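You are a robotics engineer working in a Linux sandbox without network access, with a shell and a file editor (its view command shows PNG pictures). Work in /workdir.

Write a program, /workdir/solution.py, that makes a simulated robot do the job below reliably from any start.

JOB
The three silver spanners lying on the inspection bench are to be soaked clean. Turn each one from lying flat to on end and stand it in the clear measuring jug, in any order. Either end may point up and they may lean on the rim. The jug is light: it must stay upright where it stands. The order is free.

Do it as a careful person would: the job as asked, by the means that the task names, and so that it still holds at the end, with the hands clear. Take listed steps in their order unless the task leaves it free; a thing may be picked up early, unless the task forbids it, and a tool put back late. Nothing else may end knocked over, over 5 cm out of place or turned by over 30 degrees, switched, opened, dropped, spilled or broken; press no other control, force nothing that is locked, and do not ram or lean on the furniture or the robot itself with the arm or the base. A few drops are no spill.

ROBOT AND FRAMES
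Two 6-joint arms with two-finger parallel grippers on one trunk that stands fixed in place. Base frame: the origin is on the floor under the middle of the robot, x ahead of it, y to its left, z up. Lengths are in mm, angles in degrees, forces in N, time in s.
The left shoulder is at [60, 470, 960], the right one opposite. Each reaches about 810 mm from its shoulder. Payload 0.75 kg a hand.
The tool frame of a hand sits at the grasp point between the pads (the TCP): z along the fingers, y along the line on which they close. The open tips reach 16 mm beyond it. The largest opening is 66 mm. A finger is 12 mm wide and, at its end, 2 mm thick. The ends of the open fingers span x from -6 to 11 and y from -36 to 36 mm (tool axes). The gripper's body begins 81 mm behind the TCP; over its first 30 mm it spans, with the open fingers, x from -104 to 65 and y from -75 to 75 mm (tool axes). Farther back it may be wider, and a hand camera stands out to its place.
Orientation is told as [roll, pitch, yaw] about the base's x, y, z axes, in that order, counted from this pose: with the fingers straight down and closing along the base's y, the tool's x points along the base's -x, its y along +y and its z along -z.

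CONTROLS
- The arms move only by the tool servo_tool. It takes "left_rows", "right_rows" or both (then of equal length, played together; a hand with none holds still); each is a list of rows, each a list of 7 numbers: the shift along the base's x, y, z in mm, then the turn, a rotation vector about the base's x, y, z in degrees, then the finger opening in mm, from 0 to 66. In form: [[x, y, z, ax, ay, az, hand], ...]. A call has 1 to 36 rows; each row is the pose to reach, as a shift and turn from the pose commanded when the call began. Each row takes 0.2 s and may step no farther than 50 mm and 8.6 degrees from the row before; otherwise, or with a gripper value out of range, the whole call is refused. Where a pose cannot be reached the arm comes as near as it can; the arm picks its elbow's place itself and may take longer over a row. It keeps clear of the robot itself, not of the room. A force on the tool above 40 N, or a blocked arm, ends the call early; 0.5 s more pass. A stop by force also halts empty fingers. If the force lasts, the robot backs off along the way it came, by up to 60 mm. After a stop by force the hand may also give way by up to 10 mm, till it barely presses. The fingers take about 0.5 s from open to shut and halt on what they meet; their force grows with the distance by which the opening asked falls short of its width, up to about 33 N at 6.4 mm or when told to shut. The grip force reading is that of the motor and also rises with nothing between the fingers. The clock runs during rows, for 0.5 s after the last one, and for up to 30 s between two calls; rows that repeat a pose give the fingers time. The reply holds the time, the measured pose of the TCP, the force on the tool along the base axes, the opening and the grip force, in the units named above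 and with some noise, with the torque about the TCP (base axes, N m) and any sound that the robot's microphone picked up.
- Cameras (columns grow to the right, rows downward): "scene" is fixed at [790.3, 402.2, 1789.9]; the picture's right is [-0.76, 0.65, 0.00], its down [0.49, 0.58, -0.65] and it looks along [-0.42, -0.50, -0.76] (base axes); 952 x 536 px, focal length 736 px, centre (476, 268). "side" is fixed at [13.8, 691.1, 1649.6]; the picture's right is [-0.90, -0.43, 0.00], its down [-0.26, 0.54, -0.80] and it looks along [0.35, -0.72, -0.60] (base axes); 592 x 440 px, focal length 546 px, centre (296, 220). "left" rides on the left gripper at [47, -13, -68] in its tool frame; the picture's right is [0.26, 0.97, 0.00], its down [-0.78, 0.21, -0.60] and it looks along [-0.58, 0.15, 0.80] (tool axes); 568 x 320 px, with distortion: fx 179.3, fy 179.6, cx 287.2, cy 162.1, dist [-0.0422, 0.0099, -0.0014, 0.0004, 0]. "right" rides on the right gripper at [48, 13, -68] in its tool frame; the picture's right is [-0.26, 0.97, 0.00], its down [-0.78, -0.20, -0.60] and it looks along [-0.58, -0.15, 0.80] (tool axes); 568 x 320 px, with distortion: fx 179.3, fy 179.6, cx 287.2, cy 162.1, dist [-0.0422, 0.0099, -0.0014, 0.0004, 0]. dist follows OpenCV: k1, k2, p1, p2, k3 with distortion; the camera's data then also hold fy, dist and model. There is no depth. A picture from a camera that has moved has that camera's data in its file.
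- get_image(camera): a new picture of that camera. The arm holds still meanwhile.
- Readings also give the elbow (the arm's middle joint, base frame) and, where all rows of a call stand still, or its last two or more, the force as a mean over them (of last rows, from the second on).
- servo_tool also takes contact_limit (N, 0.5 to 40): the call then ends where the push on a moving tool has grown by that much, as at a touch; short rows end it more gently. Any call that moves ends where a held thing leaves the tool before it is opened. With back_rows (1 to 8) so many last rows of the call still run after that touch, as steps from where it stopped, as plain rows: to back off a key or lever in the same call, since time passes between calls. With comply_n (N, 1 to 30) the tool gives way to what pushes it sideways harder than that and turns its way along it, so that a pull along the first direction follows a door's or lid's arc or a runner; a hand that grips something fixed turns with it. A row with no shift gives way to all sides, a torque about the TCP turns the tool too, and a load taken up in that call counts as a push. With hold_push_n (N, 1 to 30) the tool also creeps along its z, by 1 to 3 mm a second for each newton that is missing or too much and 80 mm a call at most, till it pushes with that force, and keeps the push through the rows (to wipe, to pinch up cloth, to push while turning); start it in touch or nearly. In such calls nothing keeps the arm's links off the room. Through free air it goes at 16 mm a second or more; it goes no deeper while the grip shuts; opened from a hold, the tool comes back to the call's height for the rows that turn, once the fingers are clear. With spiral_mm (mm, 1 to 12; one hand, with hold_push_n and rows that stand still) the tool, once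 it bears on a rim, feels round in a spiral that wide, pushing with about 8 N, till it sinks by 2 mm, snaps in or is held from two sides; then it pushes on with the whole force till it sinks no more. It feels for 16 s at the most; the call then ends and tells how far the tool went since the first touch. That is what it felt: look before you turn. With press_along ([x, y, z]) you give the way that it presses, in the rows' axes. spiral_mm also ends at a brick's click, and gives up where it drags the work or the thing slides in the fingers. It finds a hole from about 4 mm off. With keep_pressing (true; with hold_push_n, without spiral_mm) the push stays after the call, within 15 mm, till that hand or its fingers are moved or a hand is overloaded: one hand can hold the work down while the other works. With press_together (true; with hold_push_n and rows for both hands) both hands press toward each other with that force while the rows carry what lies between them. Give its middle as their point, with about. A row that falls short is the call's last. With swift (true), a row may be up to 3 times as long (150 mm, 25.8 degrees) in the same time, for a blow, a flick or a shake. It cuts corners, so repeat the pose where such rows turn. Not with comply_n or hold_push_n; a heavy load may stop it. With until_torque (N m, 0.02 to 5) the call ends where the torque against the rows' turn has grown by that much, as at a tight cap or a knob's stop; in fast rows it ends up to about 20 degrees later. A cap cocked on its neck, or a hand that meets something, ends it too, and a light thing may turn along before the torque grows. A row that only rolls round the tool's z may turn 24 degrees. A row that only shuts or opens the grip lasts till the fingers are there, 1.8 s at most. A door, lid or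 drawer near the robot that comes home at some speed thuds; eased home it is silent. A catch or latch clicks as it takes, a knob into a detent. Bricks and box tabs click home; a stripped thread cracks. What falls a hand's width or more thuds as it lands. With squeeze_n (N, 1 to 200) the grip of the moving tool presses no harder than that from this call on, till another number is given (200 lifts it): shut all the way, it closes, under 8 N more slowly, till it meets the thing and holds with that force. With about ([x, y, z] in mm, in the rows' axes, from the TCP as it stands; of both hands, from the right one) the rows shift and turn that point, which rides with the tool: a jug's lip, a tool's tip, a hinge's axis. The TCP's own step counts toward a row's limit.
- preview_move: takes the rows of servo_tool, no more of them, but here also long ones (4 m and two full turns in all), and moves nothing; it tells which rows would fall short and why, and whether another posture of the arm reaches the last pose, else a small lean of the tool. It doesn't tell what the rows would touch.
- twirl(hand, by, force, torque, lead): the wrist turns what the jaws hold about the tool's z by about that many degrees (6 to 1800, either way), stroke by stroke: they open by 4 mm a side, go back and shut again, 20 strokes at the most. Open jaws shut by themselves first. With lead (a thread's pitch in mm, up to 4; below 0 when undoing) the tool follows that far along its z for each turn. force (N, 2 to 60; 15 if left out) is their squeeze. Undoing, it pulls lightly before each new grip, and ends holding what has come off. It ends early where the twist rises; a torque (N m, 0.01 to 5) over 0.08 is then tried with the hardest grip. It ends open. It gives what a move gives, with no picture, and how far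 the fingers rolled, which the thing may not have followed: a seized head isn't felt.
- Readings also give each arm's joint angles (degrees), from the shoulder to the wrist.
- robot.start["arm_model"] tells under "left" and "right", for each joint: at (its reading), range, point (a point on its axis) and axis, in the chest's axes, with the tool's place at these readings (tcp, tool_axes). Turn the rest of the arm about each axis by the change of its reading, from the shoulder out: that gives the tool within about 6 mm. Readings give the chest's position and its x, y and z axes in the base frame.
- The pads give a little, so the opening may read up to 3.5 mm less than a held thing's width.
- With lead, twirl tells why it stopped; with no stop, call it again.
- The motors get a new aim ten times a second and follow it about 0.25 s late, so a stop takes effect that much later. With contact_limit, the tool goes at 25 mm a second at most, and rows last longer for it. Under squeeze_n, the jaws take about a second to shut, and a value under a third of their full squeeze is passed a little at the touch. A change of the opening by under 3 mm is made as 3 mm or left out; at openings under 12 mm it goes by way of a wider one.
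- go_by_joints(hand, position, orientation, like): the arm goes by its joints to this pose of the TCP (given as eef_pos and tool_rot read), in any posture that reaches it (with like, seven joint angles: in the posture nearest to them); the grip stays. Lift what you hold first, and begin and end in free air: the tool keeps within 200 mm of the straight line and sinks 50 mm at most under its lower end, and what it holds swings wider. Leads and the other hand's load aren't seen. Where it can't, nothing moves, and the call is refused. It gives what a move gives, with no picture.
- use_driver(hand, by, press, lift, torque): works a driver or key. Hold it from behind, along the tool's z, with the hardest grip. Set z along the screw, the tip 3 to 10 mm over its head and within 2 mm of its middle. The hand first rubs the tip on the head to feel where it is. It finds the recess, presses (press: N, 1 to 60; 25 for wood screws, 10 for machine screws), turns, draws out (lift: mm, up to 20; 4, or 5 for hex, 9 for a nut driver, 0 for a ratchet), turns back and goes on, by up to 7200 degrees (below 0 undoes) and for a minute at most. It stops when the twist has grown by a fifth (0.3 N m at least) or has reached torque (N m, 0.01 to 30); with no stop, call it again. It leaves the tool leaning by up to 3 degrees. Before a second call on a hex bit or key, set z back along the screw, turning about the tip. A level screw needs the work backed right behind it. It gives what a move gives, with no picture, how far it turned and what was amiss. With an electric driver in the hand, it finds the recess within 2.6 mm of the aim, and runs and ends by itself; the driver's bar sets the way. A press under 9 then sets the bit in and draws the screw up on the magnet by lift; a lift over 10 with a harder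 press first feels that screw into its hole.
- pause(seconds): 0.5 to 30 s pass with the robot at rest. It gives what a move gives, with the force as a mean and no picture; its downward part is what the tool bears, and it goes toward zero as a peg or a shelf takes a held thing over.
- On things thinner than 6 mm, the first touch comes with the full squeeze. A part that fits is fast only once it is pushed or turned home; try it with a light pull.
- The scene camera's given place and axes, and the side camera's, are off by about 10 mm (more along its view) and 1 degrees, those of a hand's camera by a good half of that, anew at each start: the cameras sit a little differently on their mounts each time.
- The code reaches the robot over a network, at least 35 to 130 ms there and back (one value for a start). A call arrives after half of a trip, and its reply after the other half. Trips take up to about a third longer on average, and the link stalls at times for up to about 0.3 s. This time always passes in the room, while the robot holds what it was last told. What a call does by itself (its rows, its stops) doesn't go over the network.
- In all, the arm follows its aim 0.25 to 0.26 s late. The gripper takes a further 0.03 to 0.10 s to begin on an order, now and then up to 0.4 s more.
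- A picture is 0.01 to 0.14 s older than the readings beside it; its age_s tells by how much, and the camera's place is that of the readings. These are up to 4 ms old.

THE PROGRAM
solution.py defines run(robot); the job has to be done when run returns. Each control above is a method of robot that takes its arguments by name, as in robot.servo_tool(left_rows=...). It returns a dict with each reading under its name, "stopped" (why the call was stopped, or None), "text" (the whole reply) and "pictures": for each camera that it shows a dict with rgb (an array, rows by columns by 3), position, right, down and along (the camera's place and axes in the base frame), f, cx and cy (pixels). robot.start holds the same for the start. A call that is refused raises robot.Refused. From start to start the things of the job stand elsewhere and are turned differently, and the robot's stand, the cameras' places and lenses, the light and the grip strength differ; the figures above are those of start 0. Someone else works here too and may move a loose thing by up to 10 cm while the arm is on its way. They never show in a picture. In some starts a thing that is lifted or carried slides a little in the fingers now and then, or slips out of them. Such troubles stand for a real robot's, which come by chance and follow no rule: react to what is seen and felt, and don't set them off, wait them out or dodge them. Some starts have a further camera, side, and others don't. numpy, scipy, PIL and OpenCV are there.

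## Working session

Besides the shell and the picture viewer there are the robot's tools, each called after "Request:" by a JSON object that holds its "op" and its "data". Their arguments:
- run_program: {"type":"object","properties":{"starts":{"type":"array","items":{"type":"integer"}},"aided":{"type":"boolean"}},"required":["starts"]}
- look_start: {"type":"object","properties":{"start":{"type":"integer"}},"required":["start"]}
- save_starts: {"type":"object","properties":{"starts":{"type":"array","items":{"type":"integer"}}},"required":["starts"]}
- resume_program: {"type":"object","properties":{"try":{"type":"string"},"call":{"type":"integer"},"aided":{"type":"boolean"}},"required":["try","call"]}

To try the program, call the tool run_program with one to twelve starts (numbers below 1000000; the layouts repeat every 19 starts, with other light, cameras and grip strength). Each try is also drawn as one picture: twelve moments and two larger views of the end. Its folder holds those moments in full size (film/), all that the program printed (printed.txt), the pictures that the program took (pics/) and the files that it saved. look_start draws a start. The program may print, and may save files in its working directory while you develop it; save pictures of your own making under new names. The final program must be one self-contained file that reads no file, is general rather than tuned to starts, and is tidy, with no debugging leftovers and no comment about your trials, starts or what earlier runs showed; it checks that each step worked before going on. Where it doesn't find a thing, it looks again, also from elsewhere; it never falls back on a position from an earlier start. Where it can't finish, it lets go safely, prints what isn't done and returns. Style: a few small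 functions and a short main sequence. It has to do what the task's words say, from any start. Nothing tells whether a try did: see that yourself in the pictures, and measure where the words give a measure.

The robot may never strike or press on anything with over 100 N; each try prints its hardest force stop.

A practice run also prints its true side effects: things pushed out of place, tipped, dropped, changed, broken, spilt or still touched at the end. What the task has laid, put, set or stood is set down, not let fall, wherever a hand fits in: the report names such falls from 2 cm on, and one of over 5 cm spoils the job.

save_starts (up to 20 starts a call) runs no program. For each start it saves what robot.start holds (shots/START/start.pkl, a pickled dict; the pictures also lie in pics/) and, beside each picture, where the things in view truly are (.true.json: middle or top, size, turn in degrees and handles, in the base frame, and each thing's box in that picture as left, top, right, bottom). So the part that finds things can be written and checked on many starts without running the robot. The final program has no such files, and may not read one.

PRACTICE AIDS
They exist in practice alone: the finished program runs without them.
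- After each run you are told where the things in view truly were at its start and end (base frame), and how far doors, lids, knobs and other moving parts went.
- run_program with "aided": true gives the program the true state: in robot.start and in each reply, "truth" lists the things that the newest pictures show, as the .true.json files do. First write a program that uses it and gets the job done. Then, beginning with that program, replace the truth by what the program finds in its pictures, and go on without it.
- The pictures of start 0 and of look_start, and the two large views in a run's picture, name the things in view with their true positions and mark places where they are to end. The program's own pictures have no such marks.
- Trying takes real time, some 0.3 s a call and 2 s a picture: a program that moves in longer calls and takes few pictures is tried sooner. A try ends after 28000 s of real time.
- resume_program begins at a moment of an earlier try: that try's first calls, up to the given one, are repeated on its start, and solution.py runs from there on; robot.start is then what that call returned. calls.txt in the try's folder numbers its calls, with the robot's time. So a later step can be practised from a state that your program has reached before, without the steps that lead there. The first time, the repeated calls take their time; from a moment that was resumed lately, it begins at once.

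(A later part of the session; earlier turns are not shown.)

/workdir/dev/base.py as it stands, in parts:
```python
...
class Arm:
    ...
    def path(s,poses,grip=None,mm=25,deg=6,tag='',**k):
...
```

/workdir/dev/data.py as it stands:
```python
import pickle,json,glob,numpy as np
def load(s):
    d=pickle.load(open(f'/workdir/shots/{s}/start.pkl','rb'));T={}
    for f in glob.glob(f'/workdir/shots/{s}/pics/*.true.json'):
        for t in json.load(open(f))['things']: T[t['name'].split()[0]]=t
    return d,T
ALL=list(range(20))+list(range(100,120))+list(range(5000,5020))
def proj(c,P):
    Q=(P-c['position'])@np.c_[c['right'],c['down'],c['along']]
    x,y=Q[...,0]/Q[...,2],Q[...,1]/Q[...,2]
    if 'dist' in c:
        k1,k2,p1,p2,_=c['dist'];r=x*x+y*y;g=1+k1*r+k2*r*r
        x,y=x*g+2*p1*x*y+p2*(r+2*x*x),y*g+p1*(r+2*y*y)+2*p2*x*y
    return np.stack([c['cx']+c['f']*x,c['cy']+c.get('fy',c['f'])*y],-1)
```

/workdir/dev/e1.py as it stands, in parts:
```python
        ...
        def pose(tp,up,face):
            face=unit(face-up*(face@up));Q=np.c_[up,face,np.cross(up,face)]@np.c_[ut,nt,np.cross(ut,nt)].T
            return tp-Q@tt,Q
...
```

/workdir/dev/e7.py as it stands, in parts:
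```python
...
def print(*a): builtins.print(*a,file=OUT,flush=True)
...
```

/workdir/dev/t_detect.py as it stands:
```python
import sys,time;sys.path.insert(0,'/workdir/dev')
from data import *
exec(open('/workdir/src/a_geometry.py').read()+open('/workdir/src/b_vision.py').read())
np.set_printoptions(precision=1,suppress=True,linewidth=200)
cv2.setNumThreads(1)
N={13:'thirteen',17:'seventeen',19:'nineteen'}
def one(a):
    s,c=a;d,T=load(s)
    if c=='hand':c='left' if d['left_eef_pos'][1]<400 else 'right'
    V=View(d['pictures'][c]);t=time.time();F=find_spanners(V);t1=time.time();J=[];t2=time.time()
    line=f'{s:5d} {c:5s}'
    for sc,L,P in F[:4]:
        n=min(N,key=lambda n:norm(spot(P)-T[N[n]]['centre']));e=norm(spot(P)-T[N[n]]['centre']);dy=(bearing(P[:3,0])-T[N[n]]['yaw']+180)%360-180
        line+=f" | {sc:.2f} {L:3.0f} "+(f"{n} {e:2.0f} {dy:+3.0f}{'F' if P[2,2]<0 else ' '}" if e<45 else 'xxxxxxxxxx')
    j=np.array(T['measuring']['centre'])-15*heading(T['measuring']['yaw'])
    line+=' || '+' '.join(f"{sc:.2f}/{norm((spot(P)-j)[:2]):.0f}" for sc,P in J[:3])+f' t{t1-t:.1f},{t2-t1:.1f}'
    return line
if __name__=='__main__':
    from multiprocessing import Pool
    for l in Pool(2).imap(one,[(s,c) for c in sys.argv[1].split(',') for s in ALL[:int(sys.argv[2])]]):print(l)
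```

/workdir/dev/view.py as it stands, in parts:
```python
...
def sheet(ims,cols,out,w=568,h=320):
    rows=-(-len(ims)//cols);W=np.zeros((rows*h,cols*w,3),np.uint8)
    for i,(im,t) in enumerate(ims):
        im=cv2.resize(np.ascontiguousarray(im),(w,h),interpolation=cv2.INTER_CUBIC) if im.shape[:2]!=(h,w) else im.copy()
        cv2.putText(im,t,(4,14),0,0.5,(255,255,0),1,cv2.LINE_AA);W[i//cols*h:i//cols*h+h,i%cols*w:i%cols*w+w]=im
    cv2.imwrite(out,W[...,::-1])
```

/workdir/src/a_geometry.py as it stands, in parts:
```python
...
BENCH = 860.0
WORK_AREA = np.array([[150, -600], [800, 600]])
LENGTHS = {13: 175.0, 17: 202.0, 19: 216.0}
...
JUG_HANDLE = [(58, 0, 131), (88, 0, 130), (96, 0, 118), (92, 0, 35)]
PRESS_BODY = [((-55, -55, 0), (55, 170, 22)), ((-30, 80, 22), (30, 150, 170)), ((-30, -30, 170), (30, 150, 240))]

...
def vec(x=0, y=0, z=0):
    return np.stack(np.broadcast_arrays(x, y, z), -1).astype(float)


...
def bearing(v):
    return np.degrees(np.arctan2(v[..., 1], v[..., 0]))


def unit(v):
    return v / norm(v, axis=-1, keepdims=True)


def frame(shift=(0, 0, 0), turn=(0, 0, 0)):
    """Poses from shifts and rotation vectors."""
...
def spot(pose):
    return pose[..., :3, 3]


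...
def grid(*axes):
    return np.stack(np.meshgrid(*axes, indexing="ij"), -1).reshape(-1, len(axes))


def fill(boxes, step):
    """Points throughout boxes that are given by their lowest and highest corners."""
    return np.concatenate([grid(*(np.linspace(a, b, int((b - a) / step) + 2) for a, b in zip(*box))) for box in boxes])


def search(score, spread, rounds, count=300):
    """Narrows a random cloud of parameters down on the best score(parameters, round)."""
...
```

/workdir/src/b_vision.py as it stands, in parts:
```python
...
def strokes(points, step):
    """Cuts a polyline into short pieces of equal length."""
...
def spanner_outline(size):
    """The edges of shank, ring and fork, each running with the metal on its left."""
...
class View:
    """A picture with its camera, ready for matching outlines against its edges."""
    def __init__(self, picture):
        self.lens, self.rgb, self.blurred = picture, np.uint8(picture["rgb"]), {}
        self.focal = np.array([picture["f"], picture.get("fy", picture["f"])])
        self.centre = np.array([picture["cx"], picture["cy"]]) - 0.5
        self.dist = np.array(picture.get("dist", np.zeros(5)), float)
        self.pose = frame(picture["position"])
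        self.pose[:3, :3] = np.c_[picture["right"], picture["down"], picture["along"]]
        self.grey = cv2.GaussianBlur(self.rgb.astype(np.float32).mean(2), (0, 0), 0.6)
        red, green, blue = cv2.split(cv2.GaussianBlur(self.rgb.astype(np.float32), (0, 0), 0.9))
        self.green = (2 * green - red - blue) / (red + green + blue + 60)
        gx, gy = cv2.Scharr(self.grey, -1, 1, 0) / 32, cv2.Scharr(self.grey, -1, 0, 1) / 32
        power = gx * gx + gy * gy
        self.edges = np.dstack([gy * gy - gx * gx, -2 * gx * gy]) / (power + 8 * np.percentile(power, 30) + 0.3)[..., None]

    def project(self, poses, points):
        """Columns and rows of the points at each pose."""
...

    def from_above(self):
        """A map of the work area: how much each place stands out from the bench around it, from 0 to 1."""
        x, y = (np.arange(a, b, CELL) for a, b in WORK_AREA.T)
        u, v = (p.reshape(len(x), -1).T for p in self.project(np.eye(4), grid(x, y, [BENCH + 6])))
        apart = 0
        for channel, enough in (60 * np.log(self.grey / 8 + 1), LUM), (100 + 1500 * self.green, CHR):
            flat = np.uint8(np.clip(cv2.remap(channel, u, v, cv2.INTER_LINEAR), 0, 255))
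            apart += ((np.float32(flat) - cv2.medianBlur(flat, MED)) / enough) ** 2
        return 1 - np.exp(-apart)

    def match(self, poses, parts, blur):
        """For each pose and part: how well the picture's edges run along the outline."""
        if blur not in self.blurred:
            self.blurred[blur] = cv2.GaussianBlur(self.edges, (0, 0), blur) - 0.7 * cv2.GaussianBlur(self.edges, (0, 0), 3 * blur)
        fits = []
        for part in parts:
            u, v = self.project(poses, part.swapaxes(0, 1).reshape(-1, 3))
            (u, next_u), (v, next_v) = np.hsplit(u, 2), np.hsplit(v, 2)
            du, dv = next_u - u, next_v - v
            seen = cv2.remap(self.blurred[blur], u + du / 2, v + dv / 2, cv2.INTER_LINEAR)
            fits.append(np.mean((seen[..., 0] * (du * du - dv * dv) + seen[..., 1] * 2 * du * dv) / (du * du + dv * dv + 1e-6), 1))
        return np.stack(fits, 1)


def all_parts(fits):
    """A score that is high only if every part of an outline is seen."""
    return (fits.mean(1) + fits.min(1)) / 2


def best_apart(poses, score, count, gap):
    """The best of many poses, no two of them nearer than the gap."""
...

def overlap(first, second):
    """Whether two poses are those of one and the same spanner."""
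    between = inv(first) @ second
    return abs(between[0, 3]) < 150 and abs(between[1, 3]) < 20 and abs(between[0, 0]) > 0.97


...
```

View /workdir/pics/sheet_b.png

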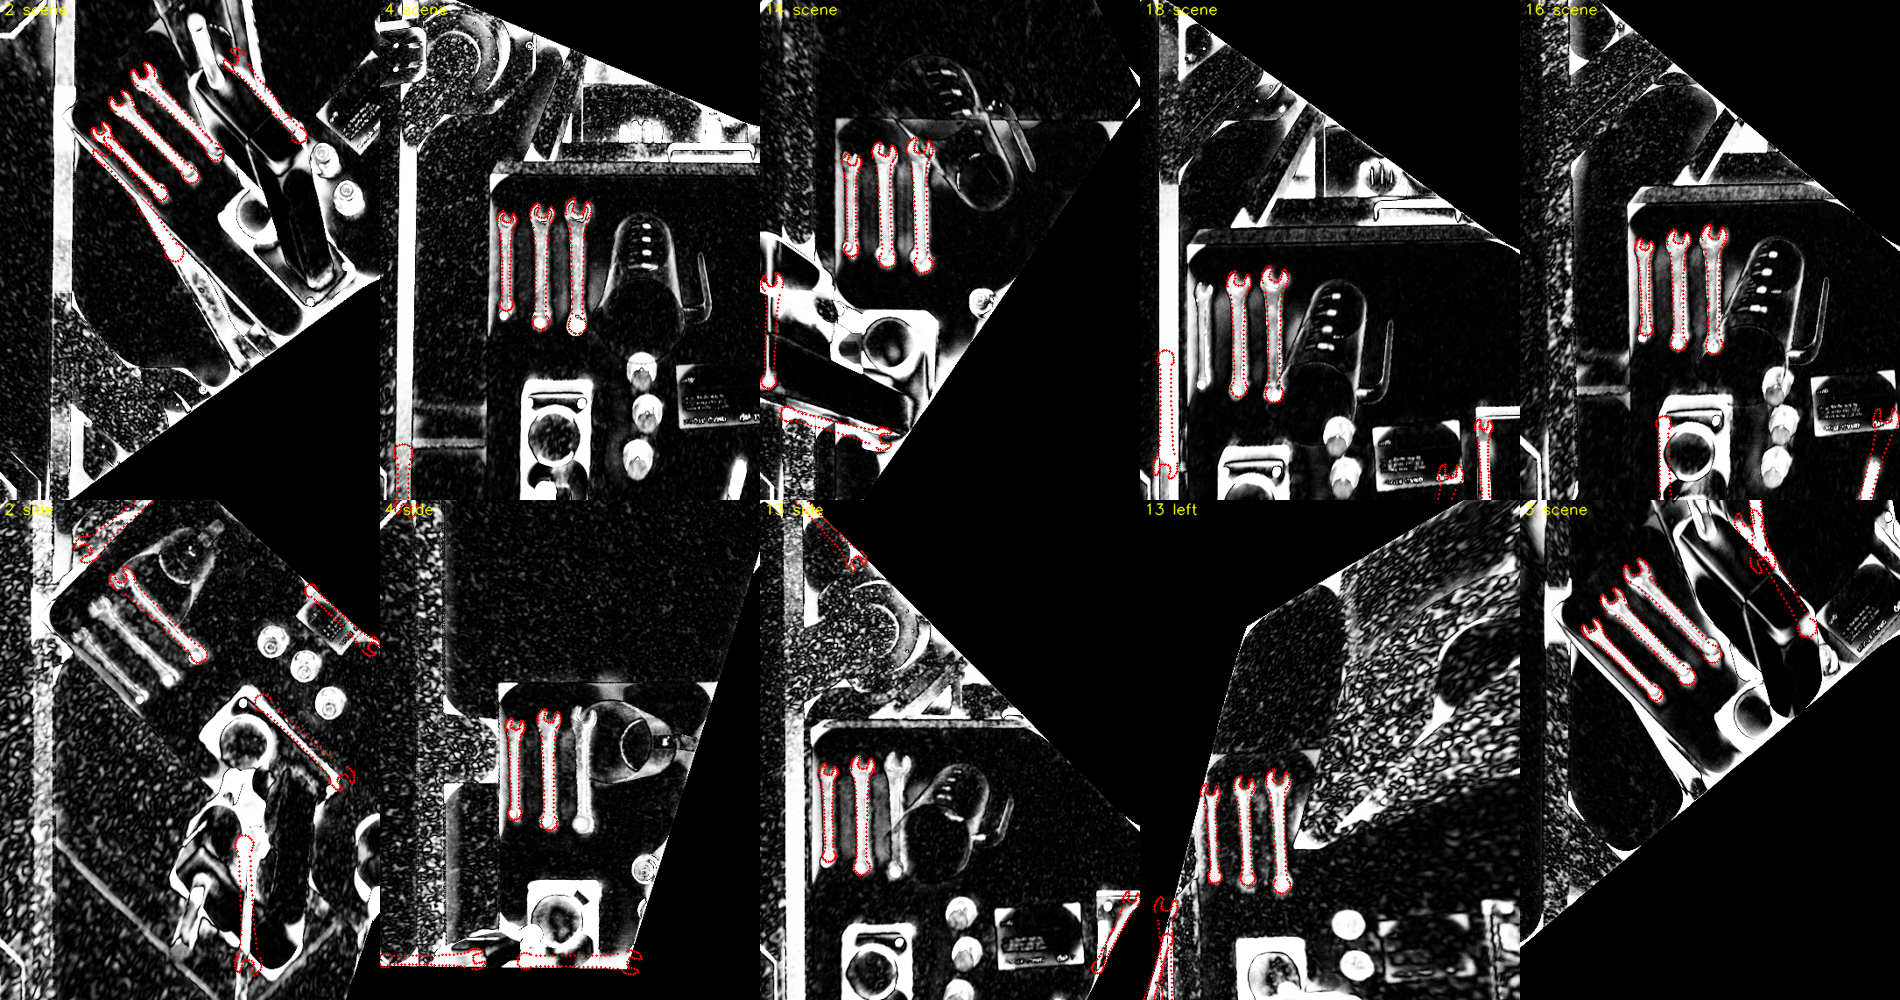

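```bash
cd /workdir && python3 - <<'E'
s=open('src/b_vision.py').read()
a=s.index('    def from_above');b=s.index('    def match')
s=s[:a]+'''    def on_bench(self, pixels):
        """Where the pixels lie if they show something as high as a lying spanner."""
        flat = cv2.undistortPoints((pixels.reshape(-1, 1, 2) - self.centre) / self.focal, np.eye(3), self.dist)
        rays = vec(*flat[:, 0].T, 1) @ self.pose[:3, :3].T
        return spot(self.pose) + rays * (BENCH + 6 - self.pose[2, 3]) / np.minimum(rays[:, 2:], -0.01)

    def contrast(self, poses, parts):
        """For each pose and part: how well steel inside the outline stands out from an even, greener ground."""
        pieces = np.concatenate(parts)
        inward = unit(np.cross(vec(z=1), pieces[:, 1] - pieces[:, 0]))
        inside, outside = (cv2.remap(self.colour, *self.project(poses, pieces.mean(1) + step * inward), cv2.INTER_LINEAR)
                           for step in (DIN, -DOUT))
        ground = np.median(outside[:, ::5], axis=1, keepdims=True)
        inside, outside = inside - ground, outside - ground
        steel = np.clip(0.6 - np.mean(np.tanh(inside[..., 1]), 1, keepdims=True), 0, 1)
        fit = np.exp(-outside[..., 0] ** 2 - outside[..., 1] ** 2) - np.exp(-inside[..., 0] ** 2 - inside[..., 1] ** 2)
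        return by_part(fit, parts) * steel

'''+s[b:]
a=s.index('        fits = []');b=s.index('def all_parts')
s=s[:a]+'''        u, v = self.project(poses, np.concatenate(parts).swapaxes(0, 1).reshape(-1, 3))
        (u, next_u), (v, next_v) = np.hsplit(u, 2), np.hsplit(v, 2)
        du, dv = next_u - u, next_v - v
        seen = cv2.remap(self.blurred[blur], u + du / 2, v + dv / 2, cv2.INTER_LINEAR)
        return by_part((seen[..., 0] * (du * du - dv * dv) + seen[..., 1] * 2 * du * dv) / (du * du + dv * dv + 1e-6), parts)


def by_part(fit, parts):
    return np.stack([piece.mean(1) for piece in np.hsplit(fit, np.cumsum([len(part) for part in parts])[:-1])], 1)


'''+s[b:]
s=s.replace("        gx, gy =","        self.colour = np.dstack([np.log(self.grey + 8) / LUM, self.green / CHR])\n        gx, gy =")
a=s.index('CELL=');b=s.index('def overlap')
s=s[:a]+'''LUM=0.2;CHR=0.012;DIN=2.5;DOUT=6;WE=1
def find_spanners(view):
    """Things that look like lying spanners, as (score, length, pose), the best first."""
    outline = spanner_outline(17)

    def varied(pose, along, across, yaw, length):
        varied = pose @ frame(vec(along, across), vec(z=yaw))
        varied[..., :3, :3] *= length[:, None, None] / LENGTHS[17]
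        return varied

    def likeness(poses, blur):
        return all_parts(view.contrast(poses, outline) + WE * view.match(poses, outline, blur))

    lines = cv2.createLineSegmentDetector().detect(np.uint8(view.grey))[0]
    ends = view.on_bench(np.zeros(4) if lines is None else lines).reshape(-1, 2, 3)
    seeds = [frame((a + b) / 2, vec(z=bearing(b - a))) for a, b in ends
             if 40 < norm(b - a) < 220 and np.all((a[:2] > WORK_AREA[0]) & (a[:2] < WORK_AREA[1]))]
    if not seeds:
        return []
    seeds = varied(np.array(seeds)[:, None], *grid(np.arange(-49, 50, 7), (-7, 0, 7), (0, 180), (175, 195, 215)).T)
    found = []
    for seed in best_apart(seeds.reshape(-1, 4, 4), lambda poses: view.contrast(poses, outline).mean(1), 8, 30):
        length, start = norm(seed[:3, 0]) * LENGTHS[17], frame(spot(seed), vec(z=bearing(seed[:3, 0])))
        for side in start @ frame(turn=[(0, 0, 0), (180, 0, 0), (0, 180, 0), (0, 0, 180)]):
            x, score = search(lambda x, blur: likeness(varied(side, *(x + (0, 0, 0, length)).T), blur), (6, 2, 2, 12), (2, 2, 1, 1, 1), 100)
            found.append((score, length + x[3], side @ frame(vec(*x[:2]), vec(z=x[2]))))
    found.sort(key=lambda item: -item[0])
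    return [item for i, item in enumerate(found) if not any(overlap(item[2], other[2]) for other in found[:i])]


'''+s[b:]
open('src/b_vision.py','w').write(s)
E
export OMP_NUM_THREADS=1 OPENBLAS_NUM_THREADS=1; time python3 dev/t_detect.py scene,side,hand 19 | cut -c1-104
```

```text
    0 scene | 1.10 209 17 17  -1  | 1.05 216 19 16  -1  | 1.01 178 13 18  -1  ||  t0.8,0.0
    1 scene | 0.92 175 13 19  -1  | 0.84 196 17 20  -1  | 0.67 185 19 31  -0  | 0.36 208 xxxxxxxxxx ||  
    2 scene | 1.10 203 19 36  +1  | 1.04 165 17 32  -0  | 0.91 215 19 39  +1  ||  t0.6,0.0
    3 scene | 1.01 217 17  7  +0  | 1.00 181 13 12  +0  | 0.97 234 19  6  +2  ||  t0.8,0.0
    4 scene | 0.90 214 17  4  -0  | 0.87 230 19  6  +0  | 0.76 181 13  7  +0  | 0.47 151 xxxxxxxxxx ||  
    5 scene | 1.04 201 17 33  -1  | 1.01 172 13 32  -1  | 0.88 215 19 33  -1  | 0.44 254 xxxxxxxxxx ||  
    6 scene | 1.03 212 17 21  -0  | 0.89 225 19 22  +0  | 0.85 180 13 21  +0  | 0.56 148 xxxxxxxxxx ||  
    7 scene | 0.91 219 19 30  +1  | 0.87 201 17 31  -0  | 0.81 171 13 34  -0  | 0.56 141 xxxxxxxxxx ||  
    8 scene | 0.82 172 13 26  +1  | 0.74 202 17 24  +1  | 0.68 208 19 24  -1  | 0.35 153 xxxxxxxxxx ||  
    9 scene | 1.05 201 17  6  -1  | 1.02 215 19  7  -1  | 0.92 175 13  4  -1  ||  t0.5,0.0
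   10 scene | 1.03 229 19 12  +0  | 0.98 212 17 13  +0  | 0.78 178 13 15  -0  | 0.55 160 xxxxxxxxxx ||  
   11 scene | 0.98 225 19 29  -0  | 0.92 208 17 30  -1  | 0.90 169 13 27  -2  | 0.45 124 xxxxxxxxxx ||  
   12 scene | 0.96 212 17 33  -1  | 0.95 233 19 32  -0  | 0.82 174 13 35  -1  ||  t0.6,0.0
   13 scene | 1.04 179 13  9  +0  | 0.98 207 17  6  +0  | 0.89 217 19  5  -2  ||  t0.6,0.0
   14 scene | 0.96 210 17 17  -2  | 0.79 180 13 18  -1  | 0.67 227 19 16  -2  ||  t0.5,0.0
   15 scene | 1.09 209 17 34  -2  | 1.08 224 19 32  -2  | 0.52 160 13 42  -0  ||  t0.5,0.0
   16 scene | 0.89 217 19 14  -0  | 0.83 204 17 14  +0  | 0.57 170 13 14  +0  | 0.55 150 xxxxxxxxxx ||  
   17 scene | 0.99 216 17 10  +0  | 0.95 223 19 10  +1  | 0.86 182 13  7  -0  | 0.55 158 xxxxxxxxxx ||  
   18 scene | 0.80 179 13 21  +0  | 0.78 213 17 21  -1  | 0.75 229 19 20  -1  | 0.54 158 xxxxxxxxxx ||  
    0 side  | 0.95 204 17  8  +0  | 0.91 222 19  8  -0  | 0.73 179 13  8  -0  | 0.42 232 xxxxxxxxxx ||  
    1 side  | 0.99 204 17  6  -1  | 0.81 219 19  4  -1  | 0.75 179 13  5  -1  ||  t0.5,0.0
    2 side  | 0.77 215 19  5  -2  | 0.77 201 17  5  -1  | 0.51 176 13  7  +1  | 0.31 173 xxxxxxxxxx ||  
    3 side  | 1.02 218 19  2  -1  | 0.68 165 17 17  -1  | 0.53 155 13 12  -3  | 0.32 161 xxxxxxxxxx ||  
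    4 side  | 1.04 201 17 10  -0  | 0.91 215 19 10  -1  | 0.91 173 13 10  -1  ||  t0.5,0.0
    5 side  | 0.96 203 17  6  -1  | 0.87 218 19  6  -1  | 0.82 176 13  5  -1  ||  t0.8,0.0
    6 side  | 1.07 206 19  7  +1  | 0.62 151 13  8  +1  | 0.37 188 17  6  -1  ||  t0.4,0.0
    7 side  | 1.11 175 13  4  +0  | 1.09 201 17  4  +0  | 1.03 213 19  5  -2  ||  t0.5,0.0
    8 side  | 0.91 201 17 15  -1  | 0.78 174 13 14  -1  | 0.68 213 19 16  -3  ||  t0.6,0.0
    9 side  | 0.96 224 19  5  +1  | 0.95 206 17  4  +1  | 0.81 177 13  4  -0  ||  t0.5,0.0
   10 side  | 1.05 204 17  6  -0  | 0.93 222 19  5  +0  | 0.87 177 13  6  -0  ||  t0.7,0.0
   11 side  | 0.86 200 17 16  +0  | 0.80 174 13 18  -1  | 0.70 218 19 15  -0  ||  t0.5,0.0
   12 side  | 1.07 215 19  8  -1  | 1.05 203 17  9  -2  | 0.96 177 13  9  -1  | 0.56 125 xxxxxxxxxx ||  
   13 side  | 0.92 199 17 18  -0  | 0.82 173 13 17  -1  | 0.80 215 19 17  -1  | 0.54 134 xxxxxxxxxx ||  
   14 side  | 1.05 215 19 14  -1  | 1.00 199 17 14  -1  | 0.90 173 13 13  -1  | 0.61 132 xxxxxxxxxx ||  
   15 side  | 0.94 201 17 11  -1  | 0.82 214 19 12  -1  | 0.66 173 13 12  -0  | 0.64 145 xxxxxxxxxx ||  
   16 side  | 0.95 208 17  5  -2  | 0.85 215 19  5  -0  | 0.79 176 13  6  -2  ||  t0.5,0.0
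   17 side  | 0.89 207 17  2  -1  | 0.77 220 19  3  -2  | 0.73 180 13  3  -2  ||  t0.5,0.0
   18 side  | 0.90 179 13 12  -1  | 0.83 226 19 11  -1  | 0.82 210 17 12  -2  ||  t0.5,0.0
    0 right | 1.07 203 17 25  +3  | 0.96 218 19 29  +2  | 0.90 176 13 21  +3  ||  t0.5,0.0
    1 right | 1.05 205 17 12  -3  | 1.01 176 13 12  -3  | 0.59 220 19 12  -2  ||  t0.5,0.0
    2 right | 0.95 198 17 24  -2  | 0.77 170 13 29  -2  | 0.50 205 19 24  -1  | 0.31 242 xxxxxxxxxx ||  
    3 right | 0.88 171 13 14  -1  | 0.56 180 17 10  -1  | 0.49 187 19 12  -2  ||  t0.5,0.0
    4 left  | 0.90 176 13 15  -2  | 0.75 201 17 17  -2  | 0.51 172 19 25 +176F ||  t0.5,0.0
    5 right | 1.00 164 17 37  -4  | 0.94 194 19 39  -3  | 0.50 198 xxxxxxxxxx | 0.19 205 xxxxxxxxxx ||  
    6 left  | 0.93 198 17 12  -5  | 0.82 169 13 11  -5  | 0.47 176 xxxxxxxxxx | 0.34 167 xxxxxxxxxx ||  
    7 left  | 1.05 169 13 26  -1  | 1.01 214 19 29  -1  | 0.88 207 17 31  -1  ||  t0.6,0.0
    8 right | 1.10 198 17 23  -2  | 1.03 169 13 24  -2  ||  t0.5,0.0
    9 right | 1.09 208 17 12  +0  | 0.91 175 13 10  +0  | 0.90 219 19 14  +1  ||  t0.5,0.0
   10 left  | 0.92 175 13 15  +3  | 0.56 152 xxxxxxxxxx | 0.55 133 xxxxxxxxxx ||  t0.6,0.0
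   11 right | 1.05 203 17 12  -3  | 0.95 217 19 14  -3  | 0.91 175 13 11  -3  ||  t0.5,0.0
   12 right | 1.15 194 17 22  -3  | 0.99 169 13 22  -3  | 0.91 207 19 24  -3  ||  t0.5,0.0
   13 left  | 0.93 209 19 13  -3  | 0.85 165 13 16  -3  | 0.80 184 17 12  -2  ||  t0.5,0.0
   14 right | 1.12 208 17 34  +0  | 1.01 179 13 32  +1  | 0.39 189 xxxxxxxxxx ||  t0.5,0.0
   15 right | 1.19 201 17  3  -1  | 1.00 173 13  5  -1  | 0.92 215 19  4  -1  ||  t0.5,0.0
   16 left  | 0.88 178 13 11  +1  | 0.73 206 17  8  +2  | 0.38 144 19 34 +179  | 0.29 166 xxxxxxxxxx || 
   17 right | 1.11 205 17 32  +4  | 0.98 176 13 27  +4  | 0.41 150 xxxxxxxxxx ||  t0.5,0.0
   18 left  | 0.91 169 13 18  +1  | 0.87 194 17 18  -0  | 0.86 206 19 19  -1  ||  t0.5,0.0
real	0m17.129s
user	0m32.610s
sys	0m0.671s
```

```bash
cd /workdir && cat >> src/b_vision.py <<'E'
def find_press(views):
    """The pose of the green press, which towers over everything else near the spanners, or None."""
    body = fill(PRESS_BODY, 60)
    votes = [cv2.GaussianBlur(np.float32(np.where(view.green > 0.11, 1, -0.5 * (view.grey > 70))), (0, 0), 3) for view in views]

    def covered(poses):
        return sum(cv2.remap(vote, *view.project(poses, body), cv2.INTER_LINEAR).mean(1) for view, vote in zip(views, votes))

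    x, y, yaw = grid(*(np.arange(a, b, 15) for a, b in WORK_AREA.T), np.arange(0, 360, 15)).T
    return next(best_apart(frame(vec(x, y, BENCH), vec(z=yaw)), covered, 1, 0), None)


E
cat > dev/t_press.py <<'E'
from t_detect import *
def one(s):
    d,T=load(s);V={c:View(p) for c,p in d['pictures'].items()};y=T['measuring']['yaw']
    J=frame(T['measuring']['centre'],vec(z=y))@frame((-155,290,-72));line=f'{s:5d}'
    for cs in(('scene','left','right'),V):
        t=time.time();P=find_press([V[c] for c in cs])
        if P is None: line+=' None';continue
        E=inv(J)@P;line+=f' | {spot(E)[:2]} {bearing(E[:3,0]):.0f} t{time.time()-t:.1f}'
    return line
if __name__=='__main__':
    from multiprocessing import Pool
    for l in Pool(2).imap(one,ALL[:30]):print(l)
E
export OMP_NUM_THREADS=1 OPENBLAS_NUM_THREADS=1; python3 dev/t_press.py
cat > /tmp/a.py <<'E'
import sys;sys.path.insert(0,'dev')
from t_detect import *;from view import sheet
ims=[]
for s,c in[(0,'right'),(7,'left'),(12,'right'),(4,'left')]:
    d,T=load(s);V=View(d['pictures'][c]);P=frame(d[c+'_eef_pos']);P[:3,:3]=Rotation.from_euler('xyz',d[c+'_tool_rot'],degrees=True).as_matrix()@np.diag([-1,1,-1])
    im=cv2.resize(np.uint8(255*(V.rgb/255.)**.55),None,fx=1.6,fy=1.6,interpolation=cv2.INTER_CUBIC)
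    for sd in(1,-1):
        u,v=V.project(P,vec([25,7,-2,-20],sd*33,[-55,16,16,-55]))
        for a in zip(u,v):cv2.circle(im,tuple(int(1.6*(k+.5)) for k in a),2,(255,0,0),-1)
    ims.append((im,f'{s} {c}'))
sheet(ims,2,'pics/sheet_b.png',909,512)
E
python3 /tmp/a.py
```

```text
    0 | [-35.  -5.] 0 t0.8 | [-110.  205.] -135 t1.1
    1 | [30. 20.] 30 t0.8 | [30. 20.] 30 t1.2
    2 | [46.8 34.6] 15 t0.6 | [46.8 13.3] 15 t0.7
    3 | [ 15.  -39.7] -0 t0.6 | [15.   2.7] -0 t0.7
    4 | [-10.   0.] 0 t0.7 | [-10.   0.] 0 t1.2
    5 | [-80.5 183.1] -120 t0.6 | [25.6 13.3] 15 t0.7
    6 | [25.  5.] 15 t0.6 | [-5.  5.] 0 t0.8
    7 | [-15. -25.] 0 t1.0 | [-15. -25.] 0 t1.3
    8 | [70. 70.] 60 t0.7 | [10. -5.] 15 t0.9
    9 | [ 45. -20.] 15 t0.7 | [ 15. -20.] 0 t0.7
   10 | [-5.  0.] -15 t0.7 | [-5.  0.] 0 t0.8
   11 | [  0. -10.] 0 t0.6 | [0. 5.] 0 t0.8
   12 | [ 25. -20.] 15 t0.6 | [ 25. -20.] 15 t0.8
   13 | [ 90. 110.] 120 t0.6 | [-15. -40.] 0 t0.9
   14 | [ 85. 130.] 105 t0.6 | [-20. -20.] 0 t0.8
   15 | [ 70. 130.] 120 t0.7 | [70. 10.] 45 t0.8
   16 | [ 5. -5.] 15 t0.6 | [ 5. 10.] 15 t0.8
   17 | [10. 10.] 15 t0.7 | [10. 10.] 15 t0.9
   18 | [ 0. 20.] 0 t0.6 | [ 0. 20.] 0 t0.9
   19 | [ 85. 100.] 75 t0.6 | [-5. 25.] 15 t1.0
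  100 | [-16.8 119.4] -150 t0.9 | [ 4.4 -7.9] -0 t0.9
  101 | [-20. -40.] 0 t0.6 | [ -5. -25.] 0 t1.1
  102 | [-45.   5.] -45 t0.7 | [-30.  20.] -45 t0.8
  103 | [ 85. 130.] 120 t0.6 | [ 85. 160.] 120 t0.8
  104 | [15. -5.] 15 t0.6 | [15. 25.] 15 t0.8
  105 | [10. 15.] -15 t0.6 | [ 10. -15.] 15 t0.8
  106 | [ 0. 35.] -150 t0.6 | [  0. -10.] 0 t0.8
  107 | [-5. -5.] 0 t0.6 | [ -5. -20.] 0 t0.8
  108 | [0. 5.] 0 t0.6 | [ 0. 20.] 0 t1.0
  109 | [100. 130.] 120 t0.6 | [115. 130.] 105 t0.8
```

View /workdir/pics/sheet_b.png

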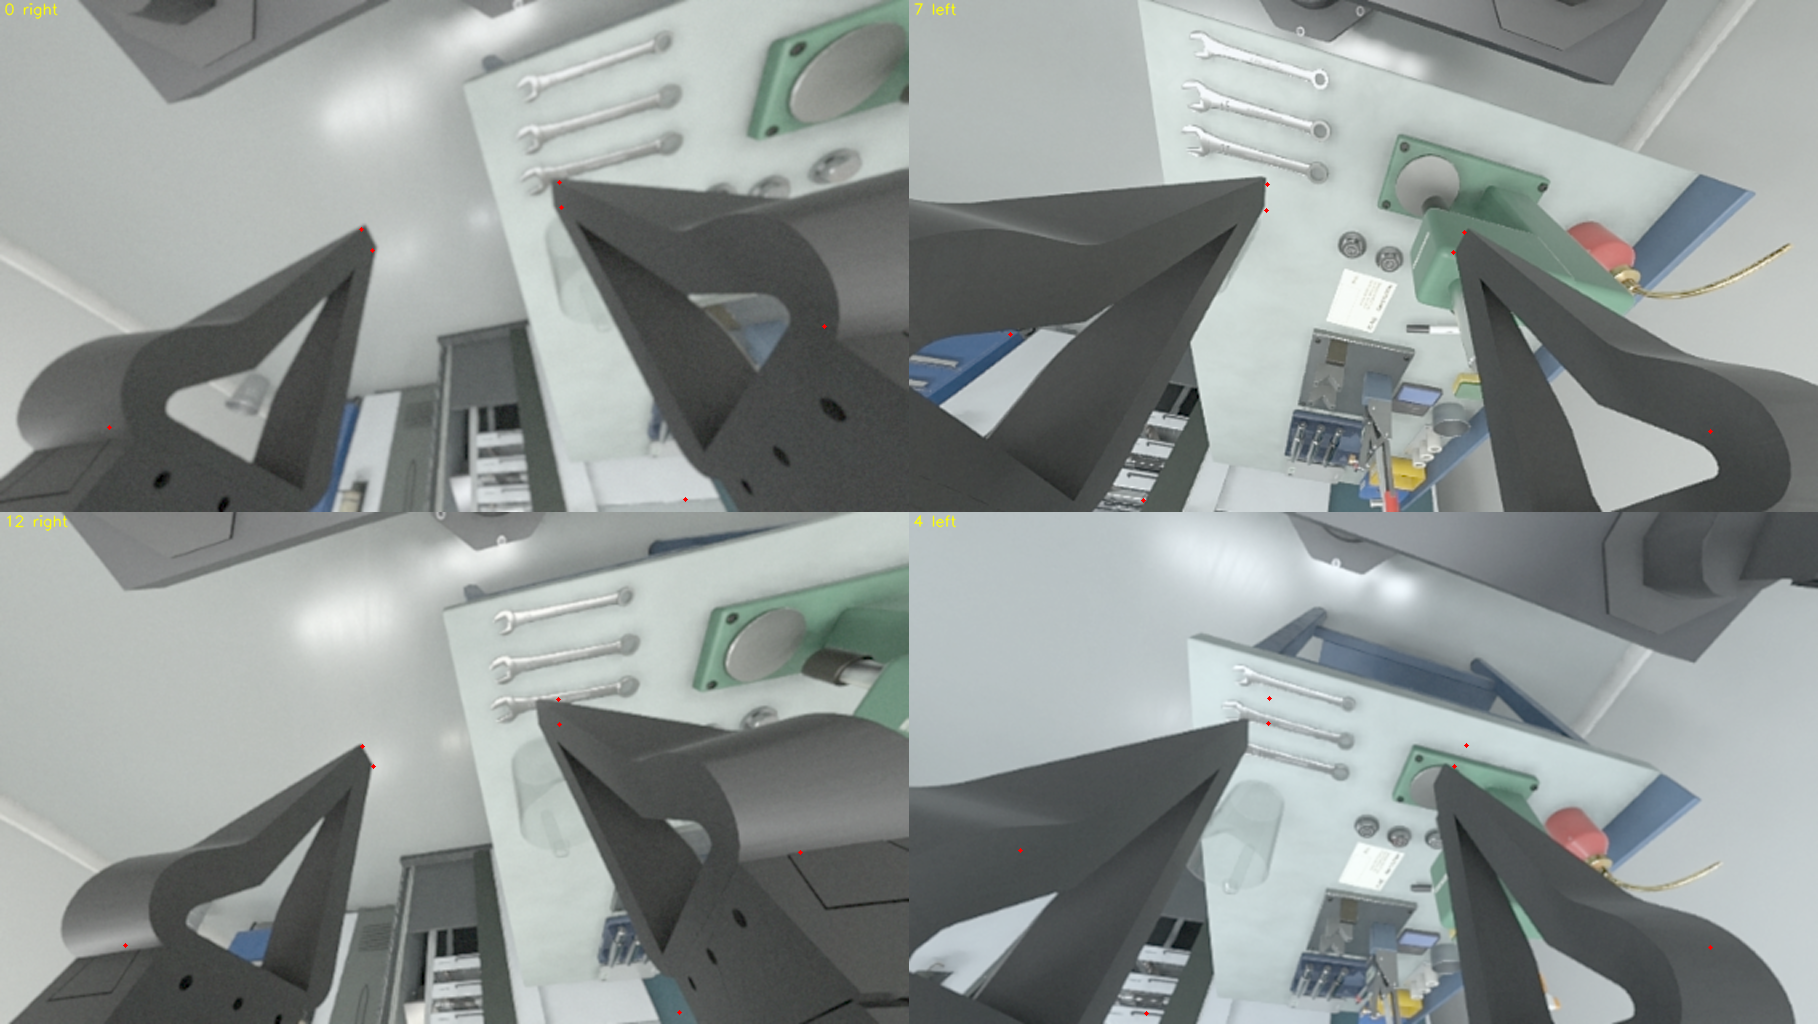

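```bash
cd /workdir && python3 - <<'E'
s=open('src/b_vision.py').read()
a=s.index('def find_press')
s=s[:a]+'''def find_press(views):
    """The pose of the green press, which towers over everything else near the spanners, or None."""
    votes = [np.float32(np.where(view.green > 0.11, 1, -0.7 * (view.grey > 70)))[::4, ::4].copy() for view in views]
    body, corners = fill(PRESS_BODY, 60), fill(PRESS_BODY, 1000)

    def on_green(poses):
        return sum(cv2.remap(vote, *np.divide(view.project(poses, body), 4), cv2.INTER_LINEAR).mean(1) for view, vote in zip(views, votes))

    def covered(poses, _):
        total = np.zeros(len(poses))
        for view, vote in zip(views, votes):
            for i, boxes in enumerate(np.int32(np.dstack(view.project(poses, corners)) / 4 + 0.5).reshape(len(poses), -1, 8, 2)):
                mask = np.zeros(vote.shape, np.uint8)
                for box in boxes[abs(boxes).max((1, 2)) < 500]:
                    cv2.fillConvexPoly(mask, cv2.convexHull(box), 1)
                total[i] += vote[mask > 0].sum() / (np.sum(vote > 0) + 300)
        return total

    x, y, yaw = grid(*(np.arange(a, b, 25) for a, b in WORK_AREA.T), np.arange(0, 360, 45)).T
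    for seed in best_apart(frame(vec(x, y, BENCH), vec(z=yaw)), on_green, 1, 0):
        x, _ = search(lambda x, _: covered(seed @ frame(x * (1, 1, 0), x * (0, 0, 1)), _), (40, 40, 150), (2, 2, 1, 1, 1), 200)
        return seed @ frame(x * (1, 1, 0), x * (0, 0, 1))


'''
open('src/b_vision.py','w').write(s)
s=open('src/a_geometry.py').read()
s=s.replace("[((-55, -55, 0), (55, 170, 22)), ((-30, 80, 22), (30, 150, 170)), ((-30, -30, 170), (30, 150, 240))]","[((-55, -125, 0), (55, 100, 22)), ((-30, 10, 22), (30, 80, 170)), ((-30, -100, 170), (30, 80, 240))]")
open('src/a_geometry.py','w').write(s)
E
sed -i 's/(-155,290,-72)/(-155,360,-72)/' dev/t_press.py
export OMP_NUM_THREADS=1 OPENBLAS_NUM_THREADS=1; python3 dev/t_press.py
cat > dev/t_finger.py <<'E'
from t_detect import *;from view import sheet
def outline(m,w=66):
    return [strokes(vec([m[0],7,m[4],m[2]],sd*(w/2+np.array([m[1],0,0,m[3]])),[-4,16,16,-24]),2) for sd in(1,-1)]
D=[]
for s in ALL[:24]:
    d,T=load(s)
    for c in('left','right'):
        P=frame(d[c+'_eef_pos']);P[:3,:3]=Rotation.from_euler('xyz',d[c+'_tool_rot'],degrees=True).as_matrix()@np.diag([-1,1,-1])
        D.append((View(d['pictures'][c]),P,f'{s}{c}'))
m=np.array([12,5,-12,0,-2.])
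for it in range(3):
    F=[fit(V,P,outline(m),(6,6,6,.6,.6,.6),(4,3,3,2,2,1.5,1,1,1),200) for V,P,_ in D]
    x,v=search(lambda X,b:np.array([np.mean([V.match(Q[None],o,b).mean() for (V,_,_),(_,Q) in zip(D[:24],F)]) for o in map(outline,m+X)]),(2,2,2,2,1),(2,1,1,1),40)
    m=m+x;print(m,v)
X=np.array([np.r_[sc*100,spot(inv(P)@Q)] for (V,P,_),(sc,Q) in zip(D,F)]);print(X.mean(0),X.std(0),X.min(0),X.max(0),np.sort(X[:,0]))
ims=[]
for i in np.argsort(X[:,0])[[0,1,2,3,4,5,20,30,40]]:
    V,P,t=D[i];im=np.uint8(255*(V.rgb/255.)**.55)
    for a in zip(*V.project(F[i][1],np.concatenate(outline(m)).mean(1))):cv2.circle(im,tuple(int(k+.5) for k in a),1,(255,0,0),-1)
    ims.append((im,t))
sheet(ims,3,'pics/sheet_b.png')
E
python3 dev/t_finger.py
```

```text
    0 | [-1.1  9.8] 9 t0.3 | [-36.9  82.1] 48 t0.4
    1 | [-5.3  4.5] 0 t0.3 | [-3.2  6. ] -0 t0.4
    2 | [-24.9 151.8] 33 t0.3 | [28.5  5. ] 6 t0.5
    3 | [  9.5 -26.2] -0 t0.3 | [ 6.  -8.5] 0 t0.4
    4 | [ -2.  -17.8] -176 t0.3 | [ -1.6 -18.1] 180 t0.4
    5 | [ 6.4 21.5] 3 t0.3 | [ 5.1 13.7] 0 t0.4
    6 | [-0.2 -0.5] 2 t0.4 | [-0.5  8.5] 1 t0.4
    7 | [-3.1 -1. ] -179 t0.3 | [-5.5  4. ] 1 t0.4
    8 | [  9.6 -15.1] 2 t0.3 | [ 1.2 -2. ] 7 t0.4
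    9 | [ 6.3 21.2] 7 t0.3 | [2.2 9.8] 8 t0.4
   10 | [ 6.7 22.6] 1 t0.3 | [2.8 4.2] 2 t0.4
   11 | [-3.5 -7.1] 0 t0.3 | [ 0.4 -3.6] 2 t0.4
   12 | [ 14.9 -30.5] 3 t0.3 | [  9.7 -28.5] -1 t0.4
   13 | [13.1  8.8] -9 t0.3 | [ 0.6 -6.6] -1 t0.4
   14 | [-8.5 -2.9] 13 t0.3 | [-11.2  10. ] 8 t0.4
   15 | [13.   2.3] -2 t0.3 | [ 8.  -2.4] -1 t0.4
   16 | [-7.2 -4.9] 3 t0.3 | [-6.8 -5.4] 4 t0.4
   17 | [-5.3 17.5] 7 t0.3 | [-2.4  4.2] 8 t0.4
   18 | [-0.8 -0.1] 176 t0.3 | [-3.9 11.8] 1 t0.3
   19 | [-11.1  16.7] 14 t0.3 | [-7.6 15.9] 12 t0.4
  100 | [ 20.2 -24.4] -4 t0.3 | [10.4 -6.7] -3 t0.4
  101 | [-12.9 -22.9] -4 t0.3 | [  1.1 -14.7] 7 t0.4
  102 | [0.7 5.3] 176 t0.3 | [-5.3 -0.1] 180 t0.3
  103 | [7.  5.4] 7 t0.3 | [6.7 3.3] 6 t0.4
  104 | [ 4.7 13.3] 3 t0.3 | [ 6.3 12.5] 4 t0.4
  105 | [ 3.6 18.7] 3 t0.2 | [-2.1  2.7] 6 t0.4
  106 | [-5.3 11. ] 6 t0.3 | [-3.2  6.4] 2 t0.4
  107 | [ 2.  14.3] -3 t0.3 | [-1.4 -3.4] 3 t0.4
  108 | [16.6 -3. ] 179 t0.3 | [11.1 12.5] -0 t0.3
  109 | [ 0.5 -9.9] 4 t0.3 | [ 6.9 31.9] -3 t0.4
[ 12.4   4.3 -12.    0.5  -2.9] 0.4959155
[ 12.2   4.7 -12.7   1.   -3.3] 0.50406003
[ 11.9   5.8 -13.4   1.4  -3.2] 0.5045342
[48.1  1.9 -0.5  0.5] [6.9 5.5 4.4 6.4] [ 26.4 -10.8 -10.5 -12.4] [55.4 13.7  8.1 18.8] [26.4 28.7 30.4 34.  34.2 37.9 43.9 44.6 44.7 45.  45.8 46.5 46.9 47.  47.3 47.4 48.1 48.7 49.2 49.2 49.9 50.1 50.1 50.2 50.3 50.6 50.7 51.  51.5 51.6 51.9 51.9 52.  52.  52.1 52.3 52.6 52.8 53.
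 53.2 53.3 53.5 53.6 53.7 53.9 54.4 54.8 55.4]
```

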